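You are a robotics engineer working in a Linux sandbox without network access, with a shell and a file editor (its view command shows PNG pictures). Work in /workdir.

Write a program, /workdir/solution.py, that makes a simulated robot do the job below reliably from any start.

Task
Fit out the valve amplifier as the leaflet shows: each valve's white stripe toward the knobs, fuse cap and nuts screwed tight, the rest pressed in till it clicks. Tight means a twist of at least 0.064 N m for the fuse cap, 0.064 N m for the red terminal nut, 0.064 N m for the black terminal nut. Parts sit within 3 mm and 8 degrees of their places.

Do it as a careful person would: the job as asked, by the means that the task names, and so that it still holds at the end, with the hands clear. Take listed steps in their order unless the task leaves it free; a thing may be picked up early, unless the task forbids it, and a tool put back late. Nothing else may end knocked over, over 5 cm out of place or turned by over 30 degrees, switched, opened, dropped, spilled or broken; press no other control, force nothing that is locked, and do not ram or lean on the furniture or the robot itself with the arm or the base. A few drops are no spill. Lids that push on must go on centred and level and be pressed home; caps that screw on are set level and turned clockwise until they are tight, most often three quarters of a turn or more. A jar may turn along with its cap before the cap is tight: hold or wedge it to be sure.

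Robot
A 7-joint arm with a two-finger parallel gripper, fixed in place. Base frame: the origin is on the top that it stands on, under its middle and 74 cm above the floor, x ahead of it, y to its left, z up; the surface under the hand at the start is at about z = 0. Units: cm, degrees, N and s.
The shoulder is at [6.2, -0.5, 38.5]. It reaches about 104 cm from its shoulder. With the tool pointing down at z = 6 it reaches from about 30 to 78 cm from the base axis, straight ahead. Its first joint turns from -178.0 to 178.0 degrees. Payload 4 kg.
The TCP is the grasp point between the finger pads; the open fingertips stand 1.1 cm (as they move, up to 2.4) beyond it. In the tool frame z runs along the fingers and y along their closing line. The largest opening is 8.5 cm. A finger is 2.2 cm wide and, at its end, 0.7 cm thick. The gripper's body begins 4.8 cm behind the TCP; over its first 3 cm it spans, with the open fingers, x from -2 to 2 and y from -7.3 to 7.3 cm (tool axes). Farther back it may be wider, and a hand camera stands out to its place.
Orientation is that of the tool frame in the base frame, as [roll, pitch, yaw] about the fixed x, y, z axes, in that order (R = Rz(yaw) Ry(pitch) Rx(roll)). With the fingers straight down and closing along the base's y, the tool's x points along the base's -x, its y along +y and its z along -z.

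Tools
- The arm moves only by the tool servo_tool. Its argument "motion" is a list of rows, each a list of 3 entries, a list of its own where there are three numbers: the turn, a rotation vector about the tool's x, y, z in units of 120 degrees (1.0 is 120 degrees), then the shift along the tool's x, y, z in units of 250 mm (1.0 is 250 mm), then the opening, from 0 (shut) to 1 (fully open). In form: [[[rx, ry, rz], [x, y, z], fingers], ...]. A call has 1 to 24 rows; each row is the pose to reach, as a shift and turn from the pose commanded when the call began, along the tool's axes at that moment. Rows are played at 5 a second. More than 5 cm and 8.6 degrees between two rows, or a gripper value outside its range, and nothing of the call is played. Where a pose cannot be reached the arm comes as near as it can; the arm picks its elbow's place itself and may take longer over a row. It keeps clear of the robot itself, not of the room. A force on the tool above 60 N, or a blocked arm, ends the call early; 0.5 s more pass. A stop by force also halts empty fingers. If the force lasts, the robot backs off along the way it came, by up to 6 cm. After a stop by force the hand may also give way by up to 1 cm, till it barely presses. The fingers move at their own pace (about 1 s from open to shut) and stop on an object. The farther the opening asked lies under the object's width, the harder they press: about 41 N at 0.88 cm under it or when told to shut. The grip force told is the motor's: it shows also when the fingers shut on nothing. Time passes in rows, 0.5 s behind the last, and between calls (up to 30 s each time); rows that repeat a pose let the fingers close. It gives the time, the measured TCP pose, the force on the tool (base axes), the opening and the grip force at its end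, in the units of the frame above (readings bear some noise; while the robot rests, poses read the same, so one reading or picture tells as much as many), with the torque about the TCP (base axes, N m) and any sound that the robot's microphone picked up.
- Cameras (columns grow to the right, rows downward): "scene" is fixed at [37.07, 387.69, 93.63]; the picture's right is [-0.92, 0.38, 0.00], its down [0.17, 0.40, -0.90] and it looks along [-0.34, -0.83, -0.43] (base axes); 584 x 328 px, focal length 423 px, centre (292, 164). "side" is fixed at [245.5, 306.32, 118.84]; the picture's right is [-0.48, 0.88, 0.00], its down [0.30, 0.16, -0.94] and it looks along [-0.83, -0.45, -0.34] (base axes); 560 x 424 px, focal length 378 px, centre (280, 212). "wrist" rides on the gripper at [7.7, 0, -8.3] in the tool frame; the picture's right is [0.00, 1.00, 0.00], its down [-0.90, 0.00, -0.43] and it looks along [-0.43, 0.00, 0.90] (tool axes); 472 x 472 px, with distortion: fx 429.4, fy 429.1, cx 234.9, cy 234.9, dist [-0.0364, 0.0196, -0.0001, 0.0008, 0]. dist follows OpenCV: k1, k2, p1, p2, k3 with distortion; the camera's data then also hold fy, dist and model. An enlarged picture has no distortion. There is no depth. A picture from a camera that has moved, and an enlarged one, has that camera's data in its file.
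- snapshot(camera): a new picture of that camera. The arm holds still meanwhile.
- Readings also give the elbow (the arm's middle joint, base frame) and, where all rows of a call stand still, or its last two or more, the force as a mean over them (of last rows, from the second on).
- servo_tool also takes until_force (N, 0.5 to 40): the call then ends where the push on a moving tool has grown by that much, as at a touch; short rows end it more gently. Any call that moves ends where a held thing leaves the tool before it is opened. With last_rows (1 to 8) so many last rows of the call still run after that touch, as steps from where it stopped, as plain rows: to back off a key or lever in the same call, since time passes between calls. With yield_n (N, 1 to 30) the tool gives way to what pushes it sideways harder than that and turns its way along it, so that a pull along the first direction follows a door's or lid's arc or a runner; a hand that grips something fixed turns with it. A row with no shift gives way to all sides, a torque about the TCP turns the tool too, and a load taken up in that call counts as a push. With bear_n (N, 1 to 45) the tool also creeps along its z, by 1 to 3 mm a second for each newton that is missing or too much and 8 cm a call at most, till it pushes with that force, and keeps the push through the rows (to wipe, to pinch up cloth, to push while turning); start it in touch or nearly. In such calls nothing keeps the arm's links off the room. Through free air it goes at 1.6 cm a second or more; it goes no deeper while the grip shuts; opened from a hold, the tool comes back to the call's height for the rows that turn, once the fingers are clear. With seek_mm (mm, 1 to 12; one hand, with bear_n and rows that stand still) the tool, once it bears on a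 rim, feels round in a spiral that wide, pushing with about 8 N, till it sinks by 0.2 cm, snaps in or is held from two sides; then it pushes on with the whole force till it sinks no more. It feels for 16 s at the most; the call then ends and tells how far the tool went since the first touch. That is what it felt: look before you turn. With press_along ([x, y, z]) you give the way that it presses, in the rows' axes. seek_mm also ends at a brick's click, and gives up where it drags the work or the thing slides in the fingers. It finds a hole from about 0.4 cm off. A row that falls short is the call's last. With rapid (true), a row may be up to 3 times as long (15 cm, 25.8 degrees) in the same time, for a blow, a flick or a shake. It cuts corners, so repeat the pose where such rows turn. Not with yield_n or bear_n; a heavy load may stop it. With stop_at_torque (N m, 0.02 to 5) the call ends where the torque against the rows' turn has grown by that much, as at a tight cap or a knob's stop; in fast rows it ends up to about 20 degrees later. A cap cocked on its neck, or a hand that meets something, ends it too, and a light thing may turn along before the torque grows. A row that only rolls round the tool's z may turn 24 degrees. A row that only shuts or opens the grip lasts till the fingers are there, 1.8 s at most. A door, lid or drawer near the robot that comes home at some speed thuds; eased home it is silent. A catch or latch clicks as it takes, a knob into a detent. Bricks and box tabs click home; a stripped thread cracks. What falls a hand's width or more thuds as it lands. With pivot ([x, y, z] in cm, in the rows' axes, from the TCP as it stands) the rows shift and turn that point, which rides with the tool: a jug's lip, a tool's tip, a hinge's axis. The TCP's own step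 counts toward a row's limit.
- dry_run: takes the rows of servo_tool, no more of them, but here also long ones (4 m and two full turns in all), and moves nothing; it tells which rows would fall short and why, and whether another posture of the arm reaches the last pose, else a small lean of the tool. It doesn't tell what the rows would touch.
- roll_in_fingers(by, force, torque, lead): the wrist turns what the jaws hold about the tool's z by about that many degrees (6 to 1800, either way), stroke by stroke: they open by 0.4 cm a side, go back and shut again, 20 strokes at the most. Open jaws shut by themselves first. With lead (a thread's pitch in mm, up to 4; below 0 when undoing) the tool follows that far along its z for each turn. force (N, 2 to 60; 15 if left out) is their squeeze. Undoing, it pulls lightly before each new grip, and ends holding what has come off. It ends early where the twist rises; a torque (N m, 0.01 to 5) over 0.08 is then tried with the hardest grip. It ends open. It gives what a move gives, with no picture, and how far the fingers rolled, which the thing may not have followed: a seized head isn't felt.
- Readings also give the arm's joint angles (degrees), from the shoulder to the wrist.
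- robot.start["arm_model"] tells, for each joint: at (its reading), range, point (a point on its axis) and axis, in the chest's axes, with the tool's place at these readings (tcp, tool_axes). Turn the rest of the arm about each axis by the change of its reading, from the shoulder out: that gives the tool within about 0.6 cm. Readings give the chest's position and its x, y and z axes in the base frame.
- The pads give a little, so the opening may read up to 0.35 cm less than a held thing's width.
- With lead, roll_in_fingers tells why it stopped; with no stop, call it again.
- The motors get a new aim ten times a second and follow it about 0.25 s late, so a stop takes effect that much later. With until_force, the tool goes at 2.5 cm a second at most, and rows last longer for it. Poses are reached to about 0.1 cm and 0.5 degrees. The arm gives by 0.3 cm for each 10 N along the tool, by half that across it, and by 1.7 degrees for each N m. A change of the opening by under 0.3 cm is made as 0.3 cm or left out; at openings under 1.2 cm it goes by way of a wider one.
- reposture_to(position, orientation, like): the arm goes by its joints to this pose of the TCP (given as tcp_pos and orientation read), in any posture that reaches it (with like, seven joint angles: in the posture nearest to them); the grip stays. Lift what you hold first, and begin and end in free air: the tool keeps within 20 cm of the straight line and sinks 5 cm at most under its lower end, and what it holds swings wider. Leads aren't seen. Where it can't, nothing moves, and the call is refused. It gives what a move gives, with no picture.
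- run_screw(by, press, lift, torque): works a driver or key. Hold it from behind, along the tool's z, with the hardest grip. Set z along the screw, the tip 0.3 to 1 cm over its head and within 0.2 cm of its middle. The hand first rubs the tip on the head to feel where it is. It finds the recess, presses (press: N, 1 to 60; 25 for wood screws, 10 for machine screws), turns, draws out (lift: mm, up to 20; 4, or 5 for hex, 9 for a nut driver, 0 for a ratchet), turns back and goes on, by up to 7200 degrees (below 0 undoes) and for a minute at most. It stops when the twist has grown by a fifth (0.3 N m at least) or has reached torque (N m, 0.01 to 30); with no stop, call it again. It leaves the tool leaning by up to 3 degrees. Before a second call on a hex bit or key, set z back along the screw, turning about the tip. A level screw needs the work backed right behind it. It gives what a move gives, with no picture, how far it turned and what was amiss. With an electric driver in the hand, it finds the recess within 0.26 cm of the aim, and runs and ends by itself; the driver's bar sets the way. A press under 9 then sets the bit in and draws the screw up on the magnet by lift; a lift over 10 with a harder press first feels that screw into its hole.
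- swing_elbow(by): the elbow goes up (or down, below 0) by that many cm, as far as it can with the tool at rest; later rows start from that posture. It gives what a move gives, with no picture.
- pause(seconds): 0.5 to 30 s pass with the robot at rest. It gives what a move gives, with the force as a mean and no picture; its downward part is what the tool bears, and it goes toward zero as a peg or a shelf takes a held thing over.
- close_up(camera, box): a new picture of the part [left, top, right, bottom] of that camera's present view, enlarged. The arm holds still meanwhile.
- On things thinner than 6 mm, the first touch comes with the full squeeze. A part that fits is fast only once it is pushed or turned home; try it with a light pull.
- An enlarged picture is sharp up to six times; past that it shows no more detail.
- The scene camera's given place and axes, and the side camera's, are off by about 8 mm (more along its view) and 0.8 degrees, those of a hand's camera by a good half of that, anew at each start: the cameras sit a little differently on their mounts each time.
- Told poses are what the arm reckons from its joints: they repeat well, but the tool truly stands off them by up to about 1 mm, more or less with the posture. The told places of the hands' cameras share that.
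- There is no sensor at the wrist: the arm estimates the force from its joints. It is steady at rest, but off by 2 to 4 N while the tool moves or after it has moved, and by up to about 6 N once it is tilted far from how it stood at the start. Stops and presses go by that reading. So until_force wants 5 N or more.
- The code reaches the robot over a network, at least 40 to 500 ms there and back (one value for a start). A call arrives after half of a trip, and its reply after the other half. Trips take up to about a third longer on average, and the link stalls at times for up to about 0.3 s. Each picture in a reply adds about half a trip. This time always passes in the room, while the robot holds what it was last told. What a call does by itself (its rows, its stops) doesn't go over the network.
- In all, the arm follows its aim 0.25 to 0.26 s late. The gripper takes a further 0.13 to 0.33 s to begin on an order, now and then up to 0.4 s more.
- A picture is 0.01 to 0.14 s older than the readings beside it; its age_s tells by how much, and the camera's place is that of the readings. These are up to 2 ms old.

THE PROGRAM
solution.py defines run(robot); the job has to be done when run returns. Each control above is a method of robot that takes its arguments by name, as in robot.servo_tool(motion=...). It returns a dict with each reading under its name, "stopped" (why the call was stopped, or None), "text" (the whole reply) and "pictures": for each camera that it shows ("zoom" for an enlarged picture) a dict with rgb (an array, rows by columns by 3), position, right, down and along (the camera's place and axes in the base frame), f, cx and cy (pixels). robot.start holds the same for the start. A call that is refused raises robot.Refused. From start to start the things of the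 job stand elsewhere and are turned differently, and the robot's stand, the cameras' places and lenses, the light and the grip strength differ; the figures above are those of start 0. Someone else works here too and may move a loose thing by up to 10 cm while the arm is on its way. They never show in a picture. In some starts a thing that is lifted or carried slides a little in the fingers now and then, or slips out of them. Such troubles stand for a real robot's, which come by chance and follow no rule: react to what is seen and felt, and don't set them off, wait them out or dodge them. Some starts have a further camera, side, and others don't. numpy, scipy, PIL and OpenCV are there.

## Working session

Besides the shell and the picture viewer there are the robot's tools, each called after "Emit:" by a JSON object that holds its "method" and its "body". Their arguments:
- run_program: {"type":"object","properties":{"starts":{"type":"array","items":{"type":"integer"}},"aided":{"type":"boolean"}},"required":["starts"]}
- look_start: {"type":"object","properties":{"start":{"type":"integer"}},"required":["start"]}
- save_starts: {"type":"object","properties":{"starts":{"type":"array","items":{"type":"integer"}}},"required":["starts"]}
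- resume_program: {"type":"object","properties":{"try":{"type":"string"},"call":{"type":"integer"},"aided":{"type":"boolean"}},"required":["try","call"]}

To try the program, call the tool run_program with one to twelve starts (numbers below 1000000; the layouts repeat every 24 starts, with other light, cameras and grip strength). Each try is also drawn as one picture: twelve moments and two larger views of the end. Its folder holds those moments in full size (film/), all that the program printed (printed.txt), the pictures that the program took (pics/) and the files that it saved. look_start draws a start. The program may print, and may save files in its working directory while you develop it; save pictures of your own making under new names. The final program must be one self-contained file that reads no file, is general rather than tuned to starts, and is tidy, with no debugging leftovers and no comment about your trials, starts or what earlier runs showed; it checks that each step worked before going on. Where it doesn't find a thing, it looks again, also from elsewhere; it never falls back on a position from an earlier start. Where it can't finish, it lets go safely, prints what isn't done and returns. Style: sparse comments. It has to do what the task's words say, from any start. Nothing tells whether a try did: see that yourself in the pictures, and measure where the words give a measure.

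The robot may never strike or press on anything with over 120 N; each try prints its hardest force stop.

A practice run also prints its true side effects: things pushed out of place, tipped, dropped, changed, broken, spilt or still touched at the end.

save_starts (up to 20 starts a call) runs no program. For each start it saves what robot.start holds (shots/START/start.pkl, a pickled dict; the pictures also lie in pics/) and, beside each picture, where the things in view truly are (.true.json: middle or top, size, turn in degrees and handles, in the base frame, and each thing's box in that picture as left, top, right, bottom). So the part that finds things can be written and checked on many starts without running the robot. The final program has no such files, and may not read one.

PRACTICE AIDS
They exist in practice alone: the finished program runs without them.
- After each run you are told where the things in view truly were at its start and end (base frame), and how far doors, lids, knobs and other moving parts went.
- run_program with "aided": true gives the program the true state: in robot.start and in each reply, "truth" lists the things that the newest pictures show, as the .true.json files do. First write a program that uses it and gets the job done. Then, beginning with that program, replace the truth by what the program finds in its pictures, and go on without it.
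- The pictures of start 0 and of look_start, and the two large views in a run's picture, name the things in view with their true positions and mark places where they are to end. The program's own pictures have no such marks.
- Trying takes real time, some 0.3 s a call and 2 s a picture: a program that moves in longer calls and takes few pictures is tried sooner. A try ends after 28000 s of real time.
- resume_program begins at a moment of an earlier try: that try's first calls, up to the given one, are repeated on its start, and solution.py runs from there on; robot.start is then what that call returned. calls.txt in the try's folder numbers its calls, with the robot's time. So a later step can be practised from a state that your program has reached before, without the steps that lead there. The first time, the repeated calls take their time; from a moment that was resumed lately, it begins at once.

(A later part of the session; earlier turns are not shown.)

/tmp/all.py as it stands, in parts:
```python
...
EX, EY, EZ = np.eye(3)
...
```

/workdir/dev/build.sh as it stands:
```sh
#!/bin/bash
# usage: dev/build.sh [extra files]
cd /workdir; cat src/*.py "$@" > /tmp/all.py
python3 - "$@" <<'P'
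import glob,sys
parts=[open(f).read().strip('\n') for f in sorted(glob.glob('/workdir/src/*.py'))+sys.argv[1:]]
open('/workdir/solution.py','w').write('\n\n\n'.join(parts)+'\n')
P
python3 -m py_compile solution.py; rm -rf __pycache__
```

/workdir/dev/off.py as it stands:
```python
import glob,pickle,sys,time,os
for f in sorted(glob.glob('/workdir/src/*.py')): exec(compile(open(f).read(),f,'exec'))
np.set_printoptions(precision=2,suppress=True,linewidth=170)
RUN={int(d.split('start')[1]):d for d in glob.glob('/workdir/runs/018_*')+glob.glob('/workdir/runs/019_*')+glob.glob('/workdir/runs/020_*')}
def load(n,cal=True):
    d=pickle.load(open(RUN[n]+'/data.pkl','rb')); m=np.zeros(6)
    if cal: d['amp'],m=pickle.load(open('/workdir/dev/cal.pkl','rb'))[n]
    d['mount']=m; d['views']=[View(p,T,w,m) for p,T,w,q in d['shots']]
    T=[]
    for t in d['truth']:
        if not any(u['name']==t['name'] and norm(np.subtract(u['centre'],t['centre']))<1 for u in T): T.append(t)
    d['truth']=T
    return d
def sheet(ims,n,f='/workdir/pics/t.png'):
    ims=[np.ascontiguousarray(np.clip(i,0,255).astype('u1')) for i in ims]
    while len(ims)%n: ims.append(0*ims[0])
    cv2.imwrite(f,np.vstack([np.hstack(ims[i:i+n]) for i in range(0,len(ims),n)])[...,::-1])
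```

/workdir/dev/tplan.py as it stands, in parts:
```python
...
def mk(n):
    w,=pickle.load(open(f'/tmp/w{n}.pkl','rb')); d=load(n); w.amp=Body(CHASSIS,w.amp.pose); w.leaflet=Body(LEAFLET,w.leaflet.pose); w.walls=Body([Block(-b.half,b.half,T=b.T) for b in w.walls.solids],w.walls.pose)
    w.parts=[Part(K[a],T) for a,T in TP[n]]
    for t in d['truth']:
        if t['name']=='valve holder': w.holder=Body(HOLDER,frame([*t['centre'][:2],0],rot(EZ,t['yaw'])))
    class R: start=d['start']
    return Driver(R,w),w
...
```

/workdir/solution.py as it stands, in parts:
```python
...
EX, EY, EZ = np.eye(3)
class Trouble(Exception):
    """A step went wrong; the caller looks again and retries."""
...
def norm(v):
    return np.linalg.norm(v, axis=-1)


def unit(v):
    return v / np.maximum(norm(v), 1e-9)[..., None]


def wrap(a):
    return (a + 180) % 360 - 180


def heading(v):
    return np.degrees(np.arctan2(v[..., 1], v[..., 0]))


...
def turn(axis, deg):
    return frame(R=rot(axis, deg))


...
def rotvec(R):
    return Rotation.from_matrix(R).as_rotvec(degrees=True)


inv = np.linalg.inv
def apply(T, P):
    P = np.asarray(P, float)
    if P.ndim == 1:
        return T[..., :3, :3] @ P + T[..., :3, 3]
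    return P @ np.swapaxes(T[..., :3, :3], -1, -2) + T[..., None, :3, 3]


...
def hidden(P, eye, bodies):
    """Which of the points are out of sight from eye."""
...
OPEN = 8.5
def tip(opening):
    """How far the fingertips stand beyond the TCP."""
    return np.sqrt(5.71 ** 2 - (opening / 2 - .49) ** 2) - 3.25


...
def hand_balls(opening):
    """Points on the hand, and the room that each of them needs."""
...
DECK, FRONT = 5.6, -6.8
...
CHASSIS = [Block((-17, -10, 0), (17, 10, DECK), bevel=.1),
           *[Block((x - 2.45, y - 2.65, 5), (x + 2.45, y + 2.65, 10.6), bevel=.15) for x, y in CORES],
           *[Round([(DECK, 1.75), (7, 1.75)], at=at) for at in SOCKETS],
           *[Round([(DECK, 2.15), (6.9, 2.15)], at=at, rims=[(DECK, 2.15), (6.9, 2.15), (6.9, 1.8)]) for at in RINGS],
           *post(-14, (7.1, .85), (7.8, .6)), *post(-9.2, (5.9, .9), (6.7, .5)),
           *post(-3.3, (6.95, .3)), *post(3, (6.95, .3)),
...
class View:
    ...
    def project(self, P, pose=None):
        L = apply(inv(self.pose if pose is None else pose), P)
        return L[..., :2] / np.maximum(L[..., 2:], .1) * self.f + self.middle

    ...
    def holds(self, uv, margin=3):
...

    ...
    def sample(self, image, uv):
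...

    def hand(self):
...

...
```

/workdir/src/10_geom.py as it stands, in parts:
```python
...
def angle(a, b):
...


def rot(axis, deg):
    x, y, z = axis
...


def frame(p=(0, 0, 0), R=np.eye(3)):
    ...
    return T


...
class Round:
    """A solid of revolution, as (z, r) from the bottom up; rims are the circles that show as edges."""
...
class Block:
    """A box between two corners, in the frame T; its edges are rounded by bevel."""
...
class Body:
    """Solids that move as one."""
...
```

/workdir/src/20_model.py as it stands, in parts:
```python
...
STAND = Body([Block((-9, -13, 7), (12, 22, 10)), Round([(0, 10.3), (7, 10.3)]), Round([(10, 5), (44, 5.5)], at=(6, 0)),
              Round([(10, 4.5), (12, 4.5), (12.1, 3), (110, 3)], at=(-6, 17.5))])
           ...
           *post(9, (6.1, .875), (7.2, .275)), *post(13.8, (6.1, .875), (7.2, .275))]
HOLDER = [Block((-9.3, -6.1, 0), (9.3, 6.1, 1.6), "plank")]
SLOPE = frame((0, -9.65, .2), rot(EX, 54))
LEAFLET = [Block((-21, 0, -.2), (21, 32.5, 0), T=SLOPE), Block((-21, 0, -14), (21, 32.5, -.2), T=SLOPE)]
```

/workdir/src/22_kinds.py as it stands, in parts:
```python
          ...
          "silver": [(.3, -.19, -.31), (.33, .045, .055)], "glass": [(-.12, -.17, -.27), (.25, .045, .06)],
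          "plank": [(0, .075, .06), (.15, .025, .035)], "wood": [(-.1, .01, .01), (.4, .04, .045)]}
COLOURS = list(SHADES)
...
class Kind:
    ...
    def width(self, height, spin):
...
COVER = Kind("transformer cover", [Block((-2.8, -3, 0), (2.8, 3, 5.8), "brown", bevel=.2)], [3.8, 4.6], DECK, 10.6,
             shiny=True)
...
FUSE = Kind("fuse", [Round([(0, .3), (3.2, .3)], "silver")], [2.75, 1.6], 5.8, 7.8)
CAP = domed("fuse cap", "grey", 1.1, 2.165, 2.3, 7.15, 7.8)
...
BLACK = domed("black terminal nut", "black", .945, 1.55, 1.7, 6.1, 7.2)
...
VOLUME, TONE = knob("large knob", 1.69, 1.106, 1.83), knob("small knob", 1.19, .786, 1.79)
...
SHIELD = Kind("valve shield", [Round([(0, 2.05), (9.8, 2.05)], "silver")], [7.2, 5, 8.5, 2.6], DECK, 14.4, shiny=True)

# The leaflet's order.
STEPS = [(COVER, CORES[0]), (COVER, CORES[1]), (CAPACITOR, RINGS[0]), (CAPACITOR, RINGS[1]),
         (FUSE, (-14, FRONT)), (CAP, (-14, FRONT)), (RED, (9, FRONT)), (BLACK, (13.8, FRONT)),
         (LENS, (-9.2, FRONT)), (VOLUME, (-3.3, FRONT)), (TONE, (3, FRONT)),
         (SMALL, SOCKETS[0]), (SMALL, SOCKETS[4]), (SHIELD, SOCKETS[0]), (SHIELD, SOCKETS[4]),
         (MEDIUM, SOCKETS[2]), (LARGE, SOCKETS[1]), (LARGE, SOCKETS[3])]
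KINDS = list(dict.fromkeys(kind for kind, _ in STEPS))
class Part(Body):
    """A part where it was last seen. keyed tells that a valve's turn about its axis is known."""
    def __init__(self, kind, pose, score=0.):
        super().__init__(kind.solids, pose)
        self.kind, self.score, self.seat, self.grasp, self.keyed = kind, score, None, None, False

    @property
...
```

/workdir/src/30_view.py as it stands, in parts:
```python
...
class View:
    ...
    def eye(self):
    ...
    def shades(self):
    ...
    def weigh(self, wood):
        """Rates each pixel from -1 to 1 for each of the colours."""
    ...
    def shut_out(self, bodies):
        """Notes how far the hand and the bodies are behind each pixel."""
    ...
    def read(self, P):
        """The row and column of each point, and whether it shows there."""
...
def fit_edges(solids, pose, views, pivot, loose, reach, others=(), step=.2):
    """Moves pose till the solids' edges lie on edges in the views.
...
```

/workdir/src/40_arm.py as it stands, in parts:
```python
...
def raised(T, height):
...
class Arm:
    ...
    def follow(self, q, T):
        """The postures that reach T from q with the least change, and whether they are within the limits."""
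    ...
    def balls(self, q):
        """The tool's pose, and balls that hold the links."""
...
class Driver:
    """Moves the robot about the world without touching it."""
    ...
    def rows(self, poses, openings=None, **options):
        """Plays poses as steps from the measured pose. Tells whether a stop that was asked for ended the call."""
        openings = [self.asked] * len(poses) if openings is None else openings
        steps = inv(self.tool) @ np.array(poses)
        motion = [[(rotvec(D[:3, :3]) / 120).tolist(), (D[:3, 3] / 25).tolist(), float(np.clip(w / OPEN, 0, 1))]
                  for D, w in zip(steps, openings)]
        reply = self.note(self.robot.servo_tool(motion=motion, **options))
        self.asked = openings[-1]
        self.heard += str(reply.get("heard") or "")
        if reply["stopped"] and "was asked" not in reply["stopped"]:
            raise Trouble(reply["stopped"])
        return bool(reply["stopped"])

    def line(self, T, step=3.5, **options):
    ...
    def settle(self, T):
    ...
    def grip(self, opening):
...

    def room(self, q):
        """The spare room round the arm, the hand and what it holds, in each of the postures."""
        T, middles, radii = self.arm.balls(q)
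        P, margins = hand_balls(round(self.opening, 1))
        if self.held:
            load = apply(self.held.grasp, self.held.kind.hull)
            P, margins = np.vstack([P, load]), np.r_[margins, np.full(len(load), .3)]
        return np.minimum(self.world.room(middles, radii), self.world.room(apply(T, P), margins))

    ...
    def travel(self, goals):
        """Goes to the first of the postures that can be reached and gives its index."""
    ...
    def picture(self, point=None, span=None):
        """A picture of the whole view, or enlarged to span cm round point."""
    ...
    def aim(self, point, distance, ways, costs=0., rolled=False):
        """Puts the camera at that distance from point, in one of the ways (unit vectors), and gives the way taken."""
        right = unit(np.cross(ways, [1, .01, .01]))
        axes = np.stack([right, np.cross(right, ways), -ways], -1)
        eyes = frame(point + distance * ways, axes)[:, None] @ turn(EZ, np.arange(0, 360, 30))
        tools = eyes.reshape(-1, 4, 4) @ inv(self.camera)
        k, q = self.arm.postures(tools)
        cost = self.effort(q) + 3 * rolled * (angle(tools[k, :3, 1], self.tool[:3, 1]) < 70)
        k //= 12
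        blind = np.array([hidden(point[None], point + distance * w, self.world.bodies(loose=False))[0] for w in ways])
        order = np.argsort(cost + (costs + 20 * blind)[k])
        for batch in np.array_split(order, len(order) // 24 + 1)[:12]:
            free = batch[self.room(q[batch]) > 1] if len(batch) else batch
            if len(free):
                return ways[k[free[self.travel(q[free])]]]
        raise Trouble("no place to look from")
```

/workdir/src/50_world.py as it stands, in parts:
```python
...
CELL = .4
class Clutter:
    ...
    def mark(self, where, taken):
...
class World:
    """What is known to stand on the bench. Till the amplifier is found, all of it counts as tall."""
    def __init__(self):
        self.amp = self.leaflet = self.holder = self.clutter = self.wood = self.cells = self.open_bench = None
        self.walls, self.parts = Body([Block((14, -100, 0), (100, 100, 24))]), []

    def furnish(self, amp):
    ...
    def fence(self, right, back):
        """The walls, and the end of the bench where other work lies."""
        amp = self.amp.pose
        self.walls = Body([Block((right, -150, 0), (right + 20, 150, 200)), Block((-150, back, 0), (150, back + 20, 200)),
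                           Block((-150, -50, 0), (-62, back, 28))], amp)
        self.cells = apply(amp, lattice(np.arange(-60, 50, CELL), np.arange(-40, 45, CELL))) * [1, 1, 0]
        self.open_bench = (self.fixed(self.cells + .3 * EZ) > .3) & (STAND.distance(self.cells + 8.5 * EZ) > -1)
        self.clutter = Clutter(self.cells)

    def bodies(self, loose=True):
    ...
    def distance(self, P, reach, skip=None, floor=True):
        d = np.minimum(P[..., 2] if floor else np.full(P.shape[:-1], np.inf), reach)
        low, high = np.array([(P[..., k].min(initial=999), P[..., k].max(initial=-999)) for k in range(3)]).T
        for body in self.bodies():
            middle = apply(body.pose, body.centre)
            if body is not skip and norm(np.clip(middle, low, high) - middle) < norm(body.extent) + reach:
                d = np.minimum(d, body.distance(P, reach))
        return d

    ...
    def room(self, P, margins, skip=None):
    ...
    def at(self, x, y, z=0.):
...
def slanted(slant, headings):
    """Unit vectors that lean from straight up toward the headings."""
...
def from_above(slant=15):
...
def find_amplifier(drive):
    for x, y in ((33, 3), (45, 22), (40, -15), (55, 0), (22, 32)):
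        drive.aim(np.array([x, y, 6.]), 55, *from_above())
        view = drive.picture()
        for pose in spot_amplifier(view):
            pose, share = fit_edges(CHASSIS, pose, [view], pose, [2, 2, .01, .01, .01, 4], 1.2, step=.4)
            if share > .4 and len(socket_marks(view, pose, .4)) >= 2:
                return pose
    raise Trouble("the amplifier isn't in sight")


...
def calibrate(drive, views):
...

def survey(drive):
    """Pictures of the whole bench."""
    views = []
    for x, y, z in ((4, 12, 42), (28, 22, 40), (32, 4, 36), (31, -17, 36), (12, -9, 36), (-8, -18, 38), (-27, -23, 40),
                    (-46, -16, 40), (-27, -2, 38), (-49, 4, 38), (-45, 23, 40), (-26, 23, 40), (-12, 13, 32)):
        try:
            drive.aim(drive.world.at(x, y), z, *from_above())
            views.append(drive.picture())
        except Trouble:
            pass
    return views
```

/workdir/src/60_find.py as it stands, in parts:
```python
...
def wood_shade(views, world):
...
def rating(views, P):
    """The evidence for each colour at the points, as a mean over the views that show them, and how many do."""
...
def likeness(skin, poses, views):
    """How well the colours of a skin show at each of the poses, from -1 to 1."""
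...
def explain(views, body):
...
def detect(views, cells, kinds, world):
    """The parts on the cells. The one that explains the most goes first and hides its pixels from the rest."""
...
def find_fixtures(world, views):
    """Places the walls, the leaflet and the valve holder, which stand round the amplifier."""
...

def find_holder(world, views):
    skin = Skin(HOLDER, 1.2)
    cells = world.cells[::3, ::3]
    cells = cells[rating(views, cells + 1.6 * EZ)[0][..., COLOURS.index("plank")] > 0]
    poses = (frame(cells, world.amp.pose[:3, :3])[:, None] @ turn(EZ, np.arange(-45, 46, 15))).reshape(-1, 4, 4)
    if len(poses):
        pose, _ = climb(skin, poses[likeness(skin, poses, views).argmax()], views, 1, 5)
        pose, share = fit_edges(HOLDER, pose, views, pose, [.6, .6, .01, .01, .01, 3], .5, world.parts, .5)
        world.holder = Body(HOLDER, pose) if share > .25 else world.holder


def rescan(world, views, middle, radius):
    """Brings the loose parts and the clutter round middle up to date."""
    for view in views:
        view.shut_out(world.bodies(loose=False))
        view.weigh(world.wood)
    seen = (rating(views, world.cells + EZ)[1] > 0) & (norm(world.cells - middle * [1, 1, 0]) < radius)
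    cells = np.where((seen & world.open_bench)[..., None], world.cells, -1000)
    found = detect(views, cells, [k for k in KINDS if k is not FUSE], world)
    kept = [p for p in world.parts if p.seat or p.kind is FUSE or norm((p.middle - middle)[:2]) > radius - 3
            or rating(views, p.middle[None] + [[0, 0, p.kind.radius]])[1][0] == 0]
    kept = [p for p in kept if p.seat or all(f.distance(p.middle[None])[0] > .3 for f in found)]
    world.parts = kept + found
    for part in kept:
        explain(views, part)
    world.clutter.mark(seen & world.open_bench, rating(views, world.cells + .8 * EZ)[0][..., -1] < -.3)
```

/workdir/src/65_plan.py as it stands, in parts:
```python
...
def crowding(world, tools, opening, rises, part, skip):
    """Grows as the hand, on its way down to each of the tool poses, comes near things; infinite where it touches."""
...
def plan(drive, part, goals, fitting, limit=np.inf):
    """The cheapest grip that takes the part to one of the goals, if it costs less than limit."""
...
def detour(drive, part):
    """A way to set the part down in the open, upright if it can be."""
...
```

View /workdir/pics/t.png

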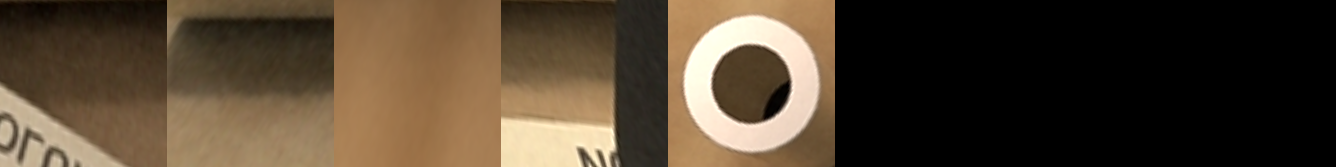

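```bash
cd /workdir && export OMP_NUM_THREADS=1 OPENBLAS_NUM_THREADS=1 && python3 - <<'E'
p='src/20_model.py'; s=open(p).read()
s=s.replace('''HOLDER = [Block((-9.3, -6.1, 0), (9.3, 6.1, 1.6), "plank")]
''','''*PITS, FUSE_PIT = np.array([(x, y, 0) for x in (-6.8, 0, 6.8) for y in (3.6, -3.6)])
HOLDER = [Block((-9.3, -6.1, 0), (9.3, 6.1, 1.6)),
          *[Round([(1, 1.03), (1.6, 1.03)], at=at[:2], rims=[(1.6, 1.03)], sides=False) for at in PITS]]
''')
open(p,'w').write(s)
p='src/22_kinds.py'; s=open(p).read()
s=s.replace('''"plank": [(0, .075, .06), (.15, .025, .035)], ''','')
s=s.replace('''        self.kind, self.score, self.seat, self.grasp, self.keyed = kind, score, None, None, False
''','''        self.kind, self.score, self.seat, self.grasp, self.keyed, self.checked = kind, score, None, None, False, False
''')
s=s.replace('''# The leaflet's order.''','''SHIELD_HOLE = [Round([(9.7, 1.2), (9.8, 1.2)], rims=[(9.8, 1.2)], sides=False)]
LOOKALIKES = {CAP: BLACK, BLACK: CAP, VOLUME: TONE, TONE: VOLUME}

# The leaflet's order.''').replace(')\n\nSHIELD_HOLE',')\nSHIELD_HOLE')
open(p,'w').write(s)
p='src/50_world.py'; s=open(p).read()
s=s.replace("np.arange(-60, 50, CELL)","np.arange(-58, 50, CELL)")
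s=s.replace('''    for x, y in ((33, 3), (45, 22), (40, -15), (55, 0), (22, 32)):''','''    """Its pose, and the view that shows it."""
    for x, y in ((33, 3), (45, 22), (40, -15), (55, 0), (22, 32)):''')
s=s.replace('''>= 2:
                return pose''','''>= 2:
                return pose, view''')
a=s.index("def survey")
s=s[:a]+'''def survey(drive, slant=0):
    """Pictures of the whole bench: from above, or aslant, which shows upright parts best."""
    if slant:
        places = [(-34, 12, 44), (-38, 0, 40), (-28, -16, 42), (30, 18, 42), (28, -6, 40)]
        ways = slanted(slant, np.arange(0, 360, 30))
        costs = angle(ways, -drive.world.amp.pose[:3, 1]) / 60
    else:
        places = [(4, 12, 42), (28, 22, 40), (32, 4, 36), (31, -17, 36), (12, -9, 36), (-8, -18, 38), (-27, -23, 40),
                  (-46, -16, 40), (-27, -2, 38), (-49, 4, 38), (-45, 23, 40), (-26, 23, 40), (-12, 13, 32)]
        ways, costs = from_above()
    views = []
    for x, y, distance in places:
        with suppress(Trouble):
            drive.aim(drive.world.at(x, y, 2), distance - 2, ways, costs)
            views.append(drive.picture())
    return views
'''
open(p,'w').write(s)
p='src/60_find.py'; s=open(p).read()
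a=s.index("def find_holder"); b=s.index("def rescan")
s=s[:a]+'''def find_holder(world, views):
    """Finds the holder by its pits, which are dark spots in wood."""
    dark, count = np.zeros((2, *world.open_bench.shape))
    for view in views:
        grey, px = view.shades[..., 0], view.f / view.eye[2]
        row, column, shows = view.read(world.cells + 1.6 * EZ)
        dark += shows * (cv2.dilate(cv2.GaussianBlur(grey, (0, 0), .4 * px), np.ones((3, 3))) * -1
                         + cv2.GaussianBlur(grey, (0, 0), 1.5 * px))[row, column]
        count += shows
    wooden = cv2.blur(np.float32(rating(views, world.cells + 1.6 * EZ)[0][..., -1] > 0), (11, 11))
    dark = np.clip(dark / np.maximum(count, 1), 0, .25) * world.open_bench * (wooden > .6)
    best = 0, None
    for yaw in range(-60, 61, 4):
        shifts = np.int32((PITS @ rot(EZ, yaw).T / CELL).round())
        score = sum(np.roll(dark, (-y, -x), (0, 1)) for x, y, _ in shifts)
        if score.max() > best[0]:
            best = score.max(), frame(world.cells.reshape(-1, 3)[score.argmax()], world.amp.pose[:3, :3] @ rot(EZ, yaw))
    if best[0] > .4:
        pose, share = fit_edges(HOLDER, best[1], views, best[1], [.6, .6, .003, .01, .01, 3], .4, world.parts, .4)
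        if share > .25:
            world.holder = Body(HOLDER, pose)
            if not any(p.kind is FUSE for p in world.parts):
                world.parts.append(Part(FUSE, pose @ frame(FUSE_PIT), 1))


'''+s[b:]
s=s.replace('''        dark += shows * (cv2.dilate(cv2.GaussianBlur(grey, (0, 0), .4 * px), np.ones((3, 3))) * -1
                         + cv2.GaussianBlur(grey, (0, 0), 1.5 * px))[row, column]''','''        dark += shows * (cv2.GaussianBlur(grey, (0, 0), 1.5 * px) - cv2.GaussianBlur(grey, (0, 0), .4 * px))[row, column]''')
open(p,'w').write(s)
E
cat > /tmp/a.py <<'E'
exec(open('/workdir/dev/off.py').read())
for n in range(20):
    d=load(n); w=World(); w.furnish(d['amp']); A=d['views'][:3]+d['views'][8:]
    w.wood=wood_shade(A,w)
    for v in A: v.shut_out([STAND,w.amp]); v.weigh(w.wood)
    w.fence(43,38); find_holder(w,A)
    f=[t for t in d['truth'] if t['name']=='fuse'][0]; print(n,w.holder and (w.parts[0].middle-f['centre'])[:2].round(2),end='; ',flush=True)
E
python3 /tmp/a.py
```

```text
0 [-0.04  0.91]; 1 [-0.34  0.33]; 2 [-0.23  0.39]; 3 [0.09 0.67]; 4 [-0.04 -0.04]; 5 [ 0.35 -0.24]; 6 [-0.08 -0.1 ]; 7 [-0.    0.05]; 8 [-0.46  0.51]; 9 [-0.36  1.6 ]; 10 [-0.67  0.43]; 11 [-0.73  0.63]; 12 [-0.   -0.03]; 13 [-0.17 -0.09]; 14 [-0.1   0.01]; 15 None; 16 [-0.23  0.12]; 17 [-0.01  0.02]; 18 [ 0.12 -0.04]; 19 [-0.52  0.78]; 
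```

```bash
cd /workdir && export OMP_NUM_THREADS=1 OPENBLAS_NUM_THREADS=1 && python3 - <<'E'
p='src/60_find.py'; s=open(p).read()
s=s.replace("dark = np.clip(dark / np.maximum(count, 1), 0, .25) * world.open_bench * (wooden > .6)","dark = np.sqrt(np.maximum(dark, 0) / np.maximum(count, 1)) * world.open_bench * (wooden > .5)")
s=s.replace("range(-60, 61, 4)","range(-60, 61, 3)").replace("best[0] > .4:","best[0] > 1.2:").replace("[.6, .6, .003, .01, .01, 3], .4, world","[.6, .6, .003, .01, .01, 3], .6, world")
open(p,'w').write(s)
E
python3 /tmp/a.py
```

```text
0 [0.07 0.06]; 1 [ 0. -0.]; 2 [ 0.2  -0.16]; 3 [ 0.05 -0.06]; 4 [-0.03 -0.04]; 5 [-0.01 -0.04]; 6 [-0.07 -0.12]; 7 [-0.    0.05]; 8 [-0.02  0.03]; 9 [0.1  0.04]; 10 [0.05 0.07]; 11 [-0.01  0.14]; 12 [-0.   -0.03]; 13 [-0.14 -0.11]; 14 [-0.1   0.01]; 15 [ 0.18 -0.03]; 16 [-0.1  -0.03]; 17 [-0.01  0.02]; 18 [ 0.12 -0.04]; 19 [-0.05  0.  ]; 
```

```bash
cd /workdir && export OMP_NUM_THREADS=1 OPENBLAS_NUM_THREADS=1 && python3 - <<'E'
p='src/60_find.py'; s=open(p).read()
a=s.index("def rescan")
s=s[:a]+'''def rate(world, views):
    for view in views:
        view.shut_out([body for body in world.bodies(loose=False) if body is not world.holder])
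        view.weigh(world.wood)
    if world.holder:
        explain(views, Body(HOLDER[1:], world.holder.pose))


def rescan(world, views, middle, radius):
    """Brings the loose parts and the clutter round middle up to date."""
    rate(world, views)
    world.parts = [p for p in world.parts if p.seat or p.kind is FUSE or norm((p.middle - middle)[:2]) > radius
                   or rating(views, p.middle[None] + EZ * p.kind.radius)[1][0] == 0]
    for part in world.parts:
        explain(views, part)
    seen = (rating(views, world.cells + EZ)[1] > 0) & (norm(world.cells - middle * [1, 1, 0]) < radius + 5)
    seen &= world.open_bench
    found = detect(views, np.where(seen[..., None], world.cells, -1000), [k for k in KINDS if k is not FUSE], world)
    world.parts += [f for f in found if all(p.distance(f.middle[None])[0] > .3 for p in world.parts)]
    world.clutter.mark(seen, rating(views, world.cells + .8 * EZ)[0][..., -1] < -.3)
'''
open(p,'w').write(s)
p='src/40_arm.py'; s=open(p).read()
s=s.replace('''        right = unit(np.cross(ways, [1, .01, .01]))
''','''        if not self.held and self.asked < OPEN and self.room(self.q[None], OPEN)[0] > 0:
            self.grip(OPEN)
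        right = unit(np.cross(ways, [1, .01, .01]))
''')
s=s.replace("    def room(self, q):","    def room(self, q, opening=None):").replace("hand_balls(round(self.opening, 1))","hand_balls(round(opening or self.opening, 1))")
s=s.replace('''        steps = inv(self.tool) @ np.array(poses)
        motion''','''        steps = inv(self.tool) @ np.array(poses)
        motion''')
open(p,'w').write(s)
E
cat > src/62_look.py <<'E'
# ---------------------------------------------------------------- close looks

def refit(world, part, views, shift, lift, tip):
    """Fits the part's edges; it may shift along the bench, lift from it and tip by about so much."""
    if 45 < part.tilt < 135:
        loose = [lift, shift, shift, 12 * shift, tip, .01]
    else:
        loose = [shift, shift, lift, tip, tip, .01 if part.kind.round else 12 * shift]
    others = [b for b in world.bodies() if b is not part and b is not world.walls and b.distance(part.middle[None], 15) < 15]
    others = [b for b in others if not isinstance(b, Part) or norm(b.middle - part.middle) > 1]
    pivot = part.pose @ frame(EZ * part.kind.height / 2)
    step = np.clip(part.kind.radius / 8, .08, .25)
    part.pose, share = fit_edges(part.solids, part.pose, views, pivot, loose, min(shift, .6 * part.kind.radius), others, step)
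    return share


def measure(world, part, views):
    """Fits the part freely and then, if it seems to rest on a level top, as resting there."""
    kind = part.kind
    share = refit(world, part, views, .5, .5, 3 if kind.height > 4 and kind.round else .01)
    tilt = 90 * round(part.tilt / 90)
    rest = turn(EZ, heading(part.pose[:3, 2] if tilt == 90 else part.pose[:3, 0]) + 180 * (tilt == 180)) @ kind.rest(tilt)
    offset = part.middle - apply(rest, EZ * kind.height / 2)
    level = min((0, .4, 1.6, DECK) if kind.keyed and tilt == 0 else (0, 1.6, DECK), key=lambda z: abs(z - offset[2]))
    if abs(level - offset[2]) < .3 and angle(rest[:3, 2], part.pose[:3, 2]) < 3:
        part.pose = frame([*offset[:2], level]) @ rest
        share = refit(world, part, views, .15, .02, .5 if kind.keyed and tilt == 90 else .01)
    return share


def look_at(drive, point, along=None):
    """Views of a place from above and aslant, the second along a line if one is given."""
    ways = slanted(50, np.arange(0, 360, 15))
    costs = 0 if along is None else (90 - np.abs(angle(ways * [1, 1, 0], along) - 90)) / 8
    ways, costs = np.vstack([ways, unit(ways + .45 * EZ)]), np.r_[costs + np.zeros(24), costs + np.full(24, 2)]
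    views = []
    for options in (from_above(), (ways, costs)):
        with suppress(Trouble):
            drive.aim(point, 24, *options)
            views.append(drive.picture(point, 19))
    if not views:
        raise Trouble("no place to look from")
    rescan(drive.world, views, point, 5)
    return views


def turned_over(part):
    return part.pose @ frame(EZ * part.kind.height, rot(EY, 180))


def tell_ends(part, views):
    """Turns a shield end for end if need be: only its top has the small hole."""
    signs = []
    for sign, pose in ((1, part.pose), (-1, turned_over(part))):
        end = apply(pose, EZ * part.kind.height)
        facing = [view for view in views if unit(view.eye - end) @ pose[:3, 2] > .25]
        if facing:
            share = fit_edges(SHIELD_HOLE, pose, facing, frame(end), [.06] * 3 + [.01] * 3, .12, step=.1)[1]
            signs.append(sign * (share - .55))
    if sum(signs) < 0:
        part.pose = turned_over(part)
    return abs(sum(signs)) > .1


def stripe_angle(part, view):
    """Where round its axis a valve's stripe shows, as a turn from where it is thought to be."""
    turns = np.arange(-180, 180.)
    out = rot(EZ, turns) @ -EY
    P = apply(part.pose, out[:, None] * (part.solids[0].r[0] + .02) + np.outer(np.linspace(1.5, 3.2, 9), EZ))
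    white = np.median(np.log(view.sample(view.rgb, view.project(P))[..., :2].min(-1) + 10), 1)
    facing = angle(out, apply(inv(part.pose), view.eye) * [1, 1, 0])
    core = np.mean([np.roll(white, k) for k in range(-3, 4)], 0)
    rise = np.where(facing < 62, core - np.maximum(np.roll(core, 13), np.roll(core, -13)), 0)
    if rise.max() > .3:
        near = (rise.argmax() + np.arange(-13, 14)) % 360
        weights = np.clip(white[near] - (core[near[13]] - .6 * rise.max()), 0, .3 * rise.max())
        return turns[near[13]] + np.average(np.arange(-13, 14), weights=weights), facing[near[13]]


def find_stripe(drive, part, views):
    """Walks round an upright valve till its stripe shows from the front, and turns its frame to match."""
    base, headings = apply(part.pose, 2.4 * EZ), np.arange(0, 360, 15)
    view, seen, hint = views[-1], [], None
    for _ in range(6):
        seen.append(heading(view.eye - base))
        copy = Part(part.kind, part.pose)
        refit(drive.world, copy, [view], .1, .05, .01)
        if found := stripe_angle(copy, view):
            part.pose = part.pose @ turn(EZ, found[0])
            if found[1] < (25 if hint is None else 45):
                part.keyed = True
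                return
            hint = heading(-part.pose[:3, 1])
        if hint is None:
            costs = -np.minimum(np.abs(wrap(headings[:, None] - seen)).min(1), 110) / 15
        else:
            costs = np.abs(wrap(headings - hint)) / 8
        ways = np.vstack([slanted(55, headings), slanted(40, headings)])
        others = [p for p in drive.world.parts if p is not part]
        costs = np.r_[costs, costs + 1.5] + [20 * hidden(base[None], base + 22 * way, others)[0] for way in ways]
        drive.aim(base, 22, ways, costs)
        view = drive.picture(part.middle, part.kind.height + 2)


def examine(drive, guess):
    """Looks closely where a part is thought to be and gives it as it is, or None."""
    world, kind = drive.world, guess.kind
    views = look_at(drive, guess.middle, guess.pose[:3, 2] if kind is SHIELD and 45 < guess.tilt < 135 else None)
    near = [p for p in world.parts if not p.seat and p.kind in (kind, LOOKALIKES.get(kind))]
    part = min(near, key=lambda p: norm(p.middle - guess.middle), default=None)
    if not part or norm(part.middle - guess.middle) > 3:
        return None
    rivals = [part]
    if part.kind in LOOKALIKES:
        rivals.append(Part(LOOKALIKES[part.kind], part.pose, part.score))
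    if kind is COVER:
        rivals.append(Part(kind, part.pose @ turn(EZ, 90), part.score))
    shares = [measure(world, rival, views) for rival in rivals]
    world.parts.remove(part)
    part = rivals[np.argmax(shares)]
    if max(shares) < .3:
        return None
    world.parts.append(part)
    part.checked = True
    if part.kind is not kind or kind is SHIELD and not tell_ends(part, views):
        return None
    if kind.keyed and part.tilt < 10:
        find_stripe(drive, part, views)
    return part


def move_amplifier(world, pose):
    for part in world.parts:
        if part.seat:
            part.pose = pose @ inv(world.amp.pose) @ part.pose
    world.amp.pose = pose


def sight_amplifier(drive):
    """The amplifier's pose as it shows from here, which takes in the arm's error in this posture."""
    world, view = drive.world, drive.picture()
    others = [p for p in world.parts if p.seat] + [STAND, drive.held]
    pivot = frame(drive.held.middle * [1, 1, 0] + DECK * EZ)
    pose, share = fit_edges(CHASSIS, world.amp.pose, [view], pivot, [.1, .1, .03, .01, .01, .1], .3, others)
    if share < .25:
        raise Trouble("the amplifier isn't where it was")
    return pose
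E
cat > src/70_handle.py <<'E'
# ---------------------------------------------------------------- handling

SQUEEZE = 1.2


def lower(drive, T, force=10):
    """Comes down to T and tells how far short of it a touch stopped the hand."""
    drive.line(T, step=1, until_force=force)
    return drive.tool[2, 3] - T[2, 3]


def centred(grasp, kind):
    """A part's pose in the tool's frame once the jaws have closed on it."""
    axis = unit(grasp[:3, 2] * [1, 0, 1])
    R = Rotation.align_vectors([axis], [grasp[:3, 2]])[0].as_matrix() @ grasp[:3, :3]
    if not kind.round:
        R = R @ rot(EZ, wrap(4 * heading(R[1])) / 4)
    middle = EZ * kind.holds[0]
    return frame(apply(grasp, middle) * [1, 0, 1], R) @ frame(-middle)


def take(drive, part, plan):
    """Grips the part and lifts it."""
    world, kind, stance = drive.world, part.kind, plan.taking
    drive.grip(stance.opening)
    drive.travel([stance.posture])
    fingers = apply(stance.tool, hand_balls(round(stance.opening, 1))[0])
    gap = min(apply(part.pose, kind.hull)[:, 2].max() + .8 - fingers[:, 2].min(), stance.rise)
    if lower(drive, raised(stance.tool, gap)) > .5:
        raise Trouble("something is in the way")
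    before, view = part.pose, drive.picture(part.middle, kind.height + 5)
    rate(world, [view])
    if refit(world, part, [view], .2, .03, .01) < .25 or likeness(kind.skin, part.pose[None], [view])[0] < -.2:
        raise Trouble(f"the {kind.name} has moved")
    tool = part.pose @ inv(before) @ stance.tool
    drive.settle(raised(tool, gap))
    if lower(drive, tool) > .4:
        raise Trouble("something is in the way")
    drive.settle(tool)
    drive.grip(max(plan.hold.width - SQUEEZE, 0))
    if not -.5 < drive.opening - plan.hold.width < .25:
        raise Trouble(f"the grip on the {kind.name} failed")
    part.grasp, drive.held = centred(inv(drive.tool) @ part.pose, kind), part
    world.parts.remove(part)
    drive.line(raised(drive.tool, stance.rise))


def carry(drive, plan, height):
    """Brings what is held to that height over its goal and sees how it sits in the fingers."""
    part, opening = drive.held, drive.opening
    drive.travel([plan.leaving.posture])
    if lower(drive, raised(plan.leaving.tool, min(height, plan.leaving.rise))) > .5:
        raise Trouble("something is in the way")
    if drive.opening < opening - .4:
        raise Trouble(f"the {part.kind.name} slipped out")
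    part.pose = drive.tool @ part.grasp
    view = drive.picture(part.middle, part.kind.height + 4)
    pivot = drive.tool @ frame(EZ * (tip(opening) - 1))
    pose, share = fit_edges(part.solids, part.pose, [view], pivot, [.15, .01, .15, .01, 1.5, .01], .4, step=.12)
    note_slip(drive, part, pose, share)


def let_go(drive, opening, rise):
    part, drive.held = drive.held, None
    part.pose = drive.tool @ part.grasp
    drive.world.parts.append(part)
    drive.grip(opening)
    drive.line(raised(drive.tool, rise))


def set_down(drive, plan, goal):
    carry(drive, plan, 3)
    tool = goal @ inv(drive.held.grasp)
    drive.settle(raised(tool, 1))
    if abs(lower(drive, raised(tool, -.8), 6) - .8) > .7:
        raise Trouble("it didn't come to rest on the bench")
    let_go(drive, plan.leaving.opening, plan.leaving.rise)


def down_by(drive, depth):
    return raised(drive.tool, -depth)


def press_in(drive, kind, home):
    """Feels the part into its seat and presses it home; home is the tool's pose then."""
    if lower(drive, raised(home, -.1 * (kind is not FUSE)), 7) > .55:
        drive.rows([drive.tool] * 3, bear_n=10, seek_mm=5, press_along=(-drive.tool[2, :3]).tolist())
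    if kind is not FUSE and "snap" not in drive.heard:
        drive.line(down_by(drive, drive.tool[2, 3] - home[2, 3] + 1.7), step=.25, until_force=35)


def free_turn(drive, axis, opening, drop):
    """How far the hand can turn about the upright axis, clockwise and the other way."""
    reach, turns = [], np.arange(4, 89, 4)
    for way in (-1, 1):
        tools = axis @ turn(EZ, way * turns) @ inv(axis) @ drive.tool
        clear = np.min([crowding(drive.world, raised(tools, -drop), w, [0, drop], None, None) < np.inf
                        for w in (drive.held.kind.width(1, 0), opening)], 0)
        q, done = drive.q[None], 0
        for degrees, tool, free in zip(turns, tools, clear):
            q, good = drive.arm.follow(q, raised(tool, -drop / 2))
            if not (free and good[0] and drive.world.room(*drive.arm.balls(q)[1:])[0] > 0):
                break
            done = degrees
        reach.append(done)
    return reach


def arc(drive, axis, degrees, drop=0.):
    count = int(abs(degrees) / 8.2) + 1
    share = np.r_[np.arange(1, count + 1), count] / count
    return raised(axis @ turn(EZ, degrees * share) @ inv(axis) @ drive.tool, -drop * share)


def screw_on(drive, kind, home, width):
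    """Sets the part on its thread and turns it clockwise, stroke by stroke."""
    axis = frame((home @ drive.held.grasp)[:3, 3])
    forward, back = free_turn(drive, axis, width + .7, drive.tool[2, 3] - home[2, 3])
    stroke = forward + back
    if stroke < 16:
        raise Trouble("no room to turn")
    drive.rows(arc(drive, axis, back))
    start = axis @ turn(EZ, back) @ inv(axis) @ home
    drive.settle(raised(start, kind.entry - kind.home + .4))
    lower(drive, start, 6)
    turned, height = 0, kind.entry - kind.home
    while turned < (kind.entry - kind.home) / PITCH * 360 + 360:
        if turned:
            drive.grip(width + .7)
            drive.rows(arc(drive, axis, stroke))
            drive.line(raised(start, height))
            drive.grip(width - SQUEEZE)
        drop = min(PITCH * stroke / 360, height)
        drive.rows(arc(drive, axis, -stroke, drop + .1))
        turned, height = turned + stroke, height - drop
        note_turn(drive, turned)


def fit(drive, plan, goal):
    """Puts what is held into its seat; goal is its pose there."""
    world, part, kind = drive.world, drive.held, drive.held.kind
    carry(drive, plan, kind.entry - kind.home + 2)
    home = sight_amplifier(drive) @ inv(world.amp.pose) @ goal @ inv(part.grasp)
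    drive.settle(raised(home, kind.entry - kind.home + .5))
    drive.heard = ""
    if kind.thread:
        screw_on(drive, kind, home, plan.hold.width)
    else:
        press_in(drive, kind, home)
    let_go(drive, min(plan.leaving.opening, plan.hold.width + (.7 if kind.thread else 1.2)), plan.leaving.rise)
E
cat > src/80_job.py <<'E'
# ---------------------------------------------------------------- the job

def get_to_know(drive):
    world = drive.world
    drive.line(raised(drive.tool, max(0, 40 - drive.tool[2, 3])))
    amp, view = find_amplifier(drive)
    world.furnish(amp)
    views = [view]
    calibrate(drive, views)
    world.furnish(world.amp.pose)
    views = views[:3] + survey(drive) + survey(drive, 45)
    world.wood = wood_shade(views, world)
    for view in views:
        view.shut_out([STAND, world.amp])
        view.weigh(world.wood)
    find_fixtures(world, views)
    rate(world, views)
    find_holder(world, views)
    rescan(world, views, np.zeros(3), 200)
    world.explored = True


def fetch(drive, kind, near):
    """A loose part of that kind, measured closely."""
    world = drive.world
    for _ in range(5):
        loose = [p for p in world.parts if p.kind in (kind, LOOKALIKES.get(kind)) and not p.seat
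                 and (p.kind is kind or not p.checked)]
        if loose:
            guess = max(loose, key=lambda p: p.score + 2 * (p.kind is kind) + (near is not None and norm(p.middle - near) < 12))
            near = guess.middle
            if part := examine(drive, Part(kind, guess.pose)):
                return part
        elif near is not None:
            drive.aim(near, 38, *from_above())
            rescan(world, [drive.picture()], near, 16)
            near = None
        else:
            rescan(world, survey(drive) + survey(drive, 45), np.zeros(3), 200)
    raise Trouble(f"no {kind.name} is in sight")


def advance(drive, kind, place, near):
    """Takes a part to its seat, or nearer to it. Gives the part."""
    world = drive.world
    part = fetch(drive, kind, near)
    seat = Part(kind, world.amp.pose @ frame((*place, kind.home)))
    way = None
    if part.keyed or not kind.keyed:
        way = plan(drive, part, [seat], True, 20 if part.tilt < 45 else 7)
    way = way or detour(drive, part)
    if not way:
        raise Trouble(f"no way to grip the {kind.name}")
    goal = way.leaving.tool @ centred(inv(way.taking.tool) @ part.pose, kind)
    take(drive, part, way)
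    if way.goal is seat:
        fit(drive, way, goal)
        part.seat, part.pose = place, seat.pose
    else:
        set_down(drive, way, goal)
    return part


def recover(drive):
    if drive.held:
        let_go(drive, OPEN, 8)
    else:
        drive.grip(min(drive.opening + 1.5, OPEN))
        drive.line(raised(drive.tool, max(0, 18 - drive.tool[2, 3])))


def run(robot):
    drive = Driver(robot, World())
    get_to_know(drive)
    do_steps(drive, STEPS)


def do_steps(drive, steps):
    for kind, place in steps:
        near = None
        for _ in range(6):
            try:
                part = advance(drive, kind, place, near)
                if part.seat:
                    break
                near = part.middle
            except Trouble as trouble:
                note_trouble(drive, trouble)
                recover(drive)
        else:
            print(f"Not done: the {kind.name}.")
E
python3 - <<'E'
p='/workdir/src/50_world.py'; s=open(p).read()
s=s.replace('''        self.walls, self.parts = Body([Block((14, -100, 0), (100, 100, 24))]), []
''','''        self.walls, self.parts, self.explored = Body([Block((14, -100, 0), (100, 100, 24))]), [], False
''')
s=s.replace('''        d = np.minimum(P[..., 2] if floor else np.full(P.shape[:-1], np.inf), reach)''','''        d = np.minimum(P[..., 2] - (0 if self.explored else 11) if floor else np.full(P.shape[:-1], np.inf), reach)''')
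open(p,'w').write(s)
p='/workdir/src/22_kinds.py'; s=open(p).read()
s=s.replace("LOOKALIKES =","PITCH = .15\nLOOKALIKES =")
open(p,'w').write(s)
p='/workdir/dev/tplan.py'; s=open(p).read()
s=s.replace("    w.parts=[Part","    w.explored=True; w.parts=[Part")
open(p,'w').write(s)
E
cat > dev/dbg.py <<'E'
import pickle as _pk, time as _tm, traceback as _tb
np.set_printoptions(precision=2,suppress=True,linewidth=200)
_S=dict(shots=[],t0=_tm.time(),log=None,drive=None,calls=0,truth=[],depth=0)
def L(*a):
    if _S['log'] is None: _S['log']=open('log.txt','w')
    print('[%d c%d p%d]'%(_tm.time()-_S['t0'],_S['calls'],len(_S['shots'])),*[round(float(x),2) if isinstance(x,(float,np.floating)) else x for x in a],file=_S['log'],flush=True)
class _R:
    def __init__(s,r): s.r=r; s.Refused=r.Refused; s.start=r.start
    def __getattr__(s,n):
        f=getattr(s.r,n)
        def g(**k):
            try: r=f(**k)
            except s.Refused as e: L('REFUSED',n,str(e)[:200]); raise
            _S['calls']+=1; d=_S['drive']
            if n=='close_up':
                p=dict(r['pictures']['zoom']); p['rgb']=cv2.imencode('.jpg',p['rgb'],[1,97])[1]
                _S['shots'].append(dict(pic=p,tool=d.tool,opening=d.opening,q=d.q,truth=r.get('truth'),held=d.held and (d.held.kind.name,d.held.grasp),parts=[(q.kind.name,q.pose,q.seat) for q in d.world.parts],call=_S['calls']))
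                _S['truth']=r.get('truth') or []
            else:
                ex=[l[:110] for l in r['text'].split('\n') if l.split(':')[0] not in('time_s','tcp_pos','orientation','contact_force','ft_torque','opening','grip_force','joint angles','elbow','chest position','chest axes') and not l.startswith(('joints allow','mean'))]
                if ex or (set(k)-{'motion','position','orientation','like'} and r['stopped']): L('    ',n,{a:b for a,b in k.items() if a in('until_force','bear_n')},r['tcp_pos'],'F',r['contact_force'],'w',r['opening'],*ex)
            return r
        return g
def _tr(part):
    T=[t for t in _S['truth'] if t['name']==part.kind.name]
    if T:
        t=min(T,key=lambda t:norm(part.middle-t['centre'])); return 'err',part.middle-t['centre'],'tilt',round(part.tilt,1),t['tilt'],'yaw',round(heading(part.pose[:3,0]),1),t['yaw']
    return (part.middle,round(part.tilt,1))
def _wrap(name,after):
    f=globals()[name]
    def g(*a,**k):
        r=f(*a,**k); after(r,*a,**k); return r
    globals()[name]=g
def _pl(p,*a,**k):
    if p: L(' plan %.1f'%p.cost,'goal',p.goal.pose[:3,3],round(p.goal.tilt),'hold',p.hold.tool[:3,3],'lean %d/%d'%(angle(p.taking.tool[:3,2],-EZ),angle(p.leaving.tool[:3,2],-EZ)),'open',p.taking.opening-p.hold.width,p.leaving.opening-p.hold.width)
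_wrap('plan',_pl)
_wrap('examine',lambda r,d,g:L('EXAMINE',g.kind.name,g.middle,*(('score',r.score,*_tr(r),r.keyed) if r else ['NONE'])))
_wrap('refit',lambda r,w,p,v,s,l,t:L('   refit',p.kind.name,s,'share',r,*_tr(p)))
_wrap('stripe_angle',lambda r,p,v:L('   stripe',r and np.array(r)))
_wrap('take',lambda r,d,p,pl:L(' took w',d.opening,pl.hold.width))
_wrap('sight_amplifier',lambda r,d:L('  amp shift',apply(r@inv(d.world.amp.pose),d.held.middle*[1,1,0])-d.held.middle*[1,1,0]))
_wrap('press_in',lambda r,d,k,h:L('  pressed',d.tool[:3,3]-h[:3,3],'F',d.force,d.heard))
_wrap('free_turn',lambda r,*a:L('  free turn',np.array(r)))
_wrap('get_to_know',lambda r,d:L('KNOWN',d.mount,[(p.kind.name,p.middle.round().tolist(),round(p.tilt),round(float(p.score),2)) for p in d.world.parts]))
def note_slip(d,p,pose,share):
    D=inv(d.tool)@pose; L('  inhand share',share,'d',apply(D,EZ*p.kind.holds[0])-apply(p.grasp,EZ*p.kind.holds[0]),'ang',rotvec(D[:3,:3]@p.grasp[:3,:3].T)[1],*_tr(p))
def note_turn(d,t): L('   turned',t,d.tool[2,3],d.force,d.torque[2],d.opening)
def note_trouble(d,t): L('TROUBLE',str(t)[:200])
_run=run; _D=Driver.__init__
def _init(s,*a): _D(s,*a); _S['drive']=s
Driver.__init__=_init
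def run(robot):
    try: _run(_R(robot))
    except Exception: L(_tb.format_exc()); print(_tb.format_exc()[-300:])
    finally:
        d=_S['drive']; L('END'); _pk.dump(dict(shots=_S['shots'],mount=d.mount,amp=d.world.amp and d.world.amp.pose,wood=d.world.wood,leaflet=d.world.leaflet and d.world.leaflet.pose,holder=d.world.holder and d.world.holder.pose,start={k:v for k,v in robot.start.items() if k!='pictures'}),open('data.pkl','wb'))
E
dev/build.sh dev/dbg.py; python3 -m pyflakes solution.py 2>/dev/null | head
```

```text
(no output)
```

Emit:
{"method": "run_program", "body": {"starts": [9], "aided": true}}

```text
start 9: the program ran to its end; ended at 15655 s after 7596 calls; force stops 0; side effects: va large1 on the floor; va can2 was dropped, not set down; va large2 was dropped, not set down; picture: runs/021_start9/film.png
truly, at the start (base frame, cm): fuse middle [50.6, 2.0, 1.6], turned -135.0 degrees; transformer cover middle [10.6, -45.2, 2.9], turned -134.0 degrees; lamp lens middle [46.9, 19.0, 0.8], turned -167.0 degrees; small valve middle [47.7, 7.9, 1.4], turned 124.0 degrees; small valve middle [61.7, 17.9, 1.4], turned 62.0 degrees; valve shield middle [72.5, -4.5, 2.1], turned 149.0 degrees; valve shield middle [39.4, 12.8, 2.1], turned -64.0 degrees; medium valve middle [70.4, 9.0, 1.8], turned 14.0 degrees; large valve middle [31.1, 24.6, 2.0], turned 49.0 degrees; large valve middle [19.9, 11.2, 2.0], turned -26.0 degrees; valve holder middle [58.0, 4.2, 0.8], turned -135.0 degrees; thumb wheel middle [68.1, 14.6, 0.4], turned -136.0 degrees; switch tip middle [63.3, 19.5, 0.9], turned -134.0 degrees; thumb wheel middle [72.5, 10.2, 0.4], turned -135.0 degrees; amplifier chassis middle [31.8, -12.0, 5.3], turned -135.0 degrees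; orange knob middle [59.0, 23.6, 0.8], turned -135.0 degrees
truly, at the end (base frame, cm): transformer cover middle [45.0, -7.6, 8.5], turned 45.0 degrees; transformer cover middle [27.4, -25.3, 8.5], turned -135.0 degrees; capacitor middle [55.0, 68.1, 1.8], turned 108.0 degrees; red terminal nut middle [20.6, -13.6, 7.1], turned -46.0 degrees; black terminal nut middle [13.3, -52.0, 1.0], turned -55.0 degrees; small valve middle [88.2, 33.6, 5.6], turned 121.0 degrees; valve shield middle [47.4, 31.8, 4.9], turned 150.0 degrees; valve shield middle [55.8, 14.7, 3.0], turned -145.0 degrees; medium valve middle [31.5, -11.7, 10.9], turned -135.0 degrees; large valve middle [9.2, 56.6, -72.0], turned 45.0 degrees; large valve middle [42.4, 56.0, 2.0], turned 124.0 degrees; amplifier chassis middle [31.8, -12.0, 5.3], turned -135.0 degrees; leaflet middle [51.7, -31.6, 13.3], turned -134.0 degrees; valve holder middle [58.0, 4.2, 0.8], turned -135.0 degrees
Not done: the capacitor.
Not done: the black terminal nut.
Not done: the small knob.
Not done: the small valve.
solution.py:1492: UserWarning: Gimbal lock detected. Setting third angle to zero since it is not possible to uniquely determine all angles.
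  drive.travel([plan.leaving.posture])
solution.py:775: UserWarning: Gimbal lock detected. Setting third angle to zero since it is not possible to uniquely determine all angles.
  self.swing(stop)
Not done: the valve shield.
Not done: the valve shield.
Not done: the large valve.
Not done: the large valve.
```

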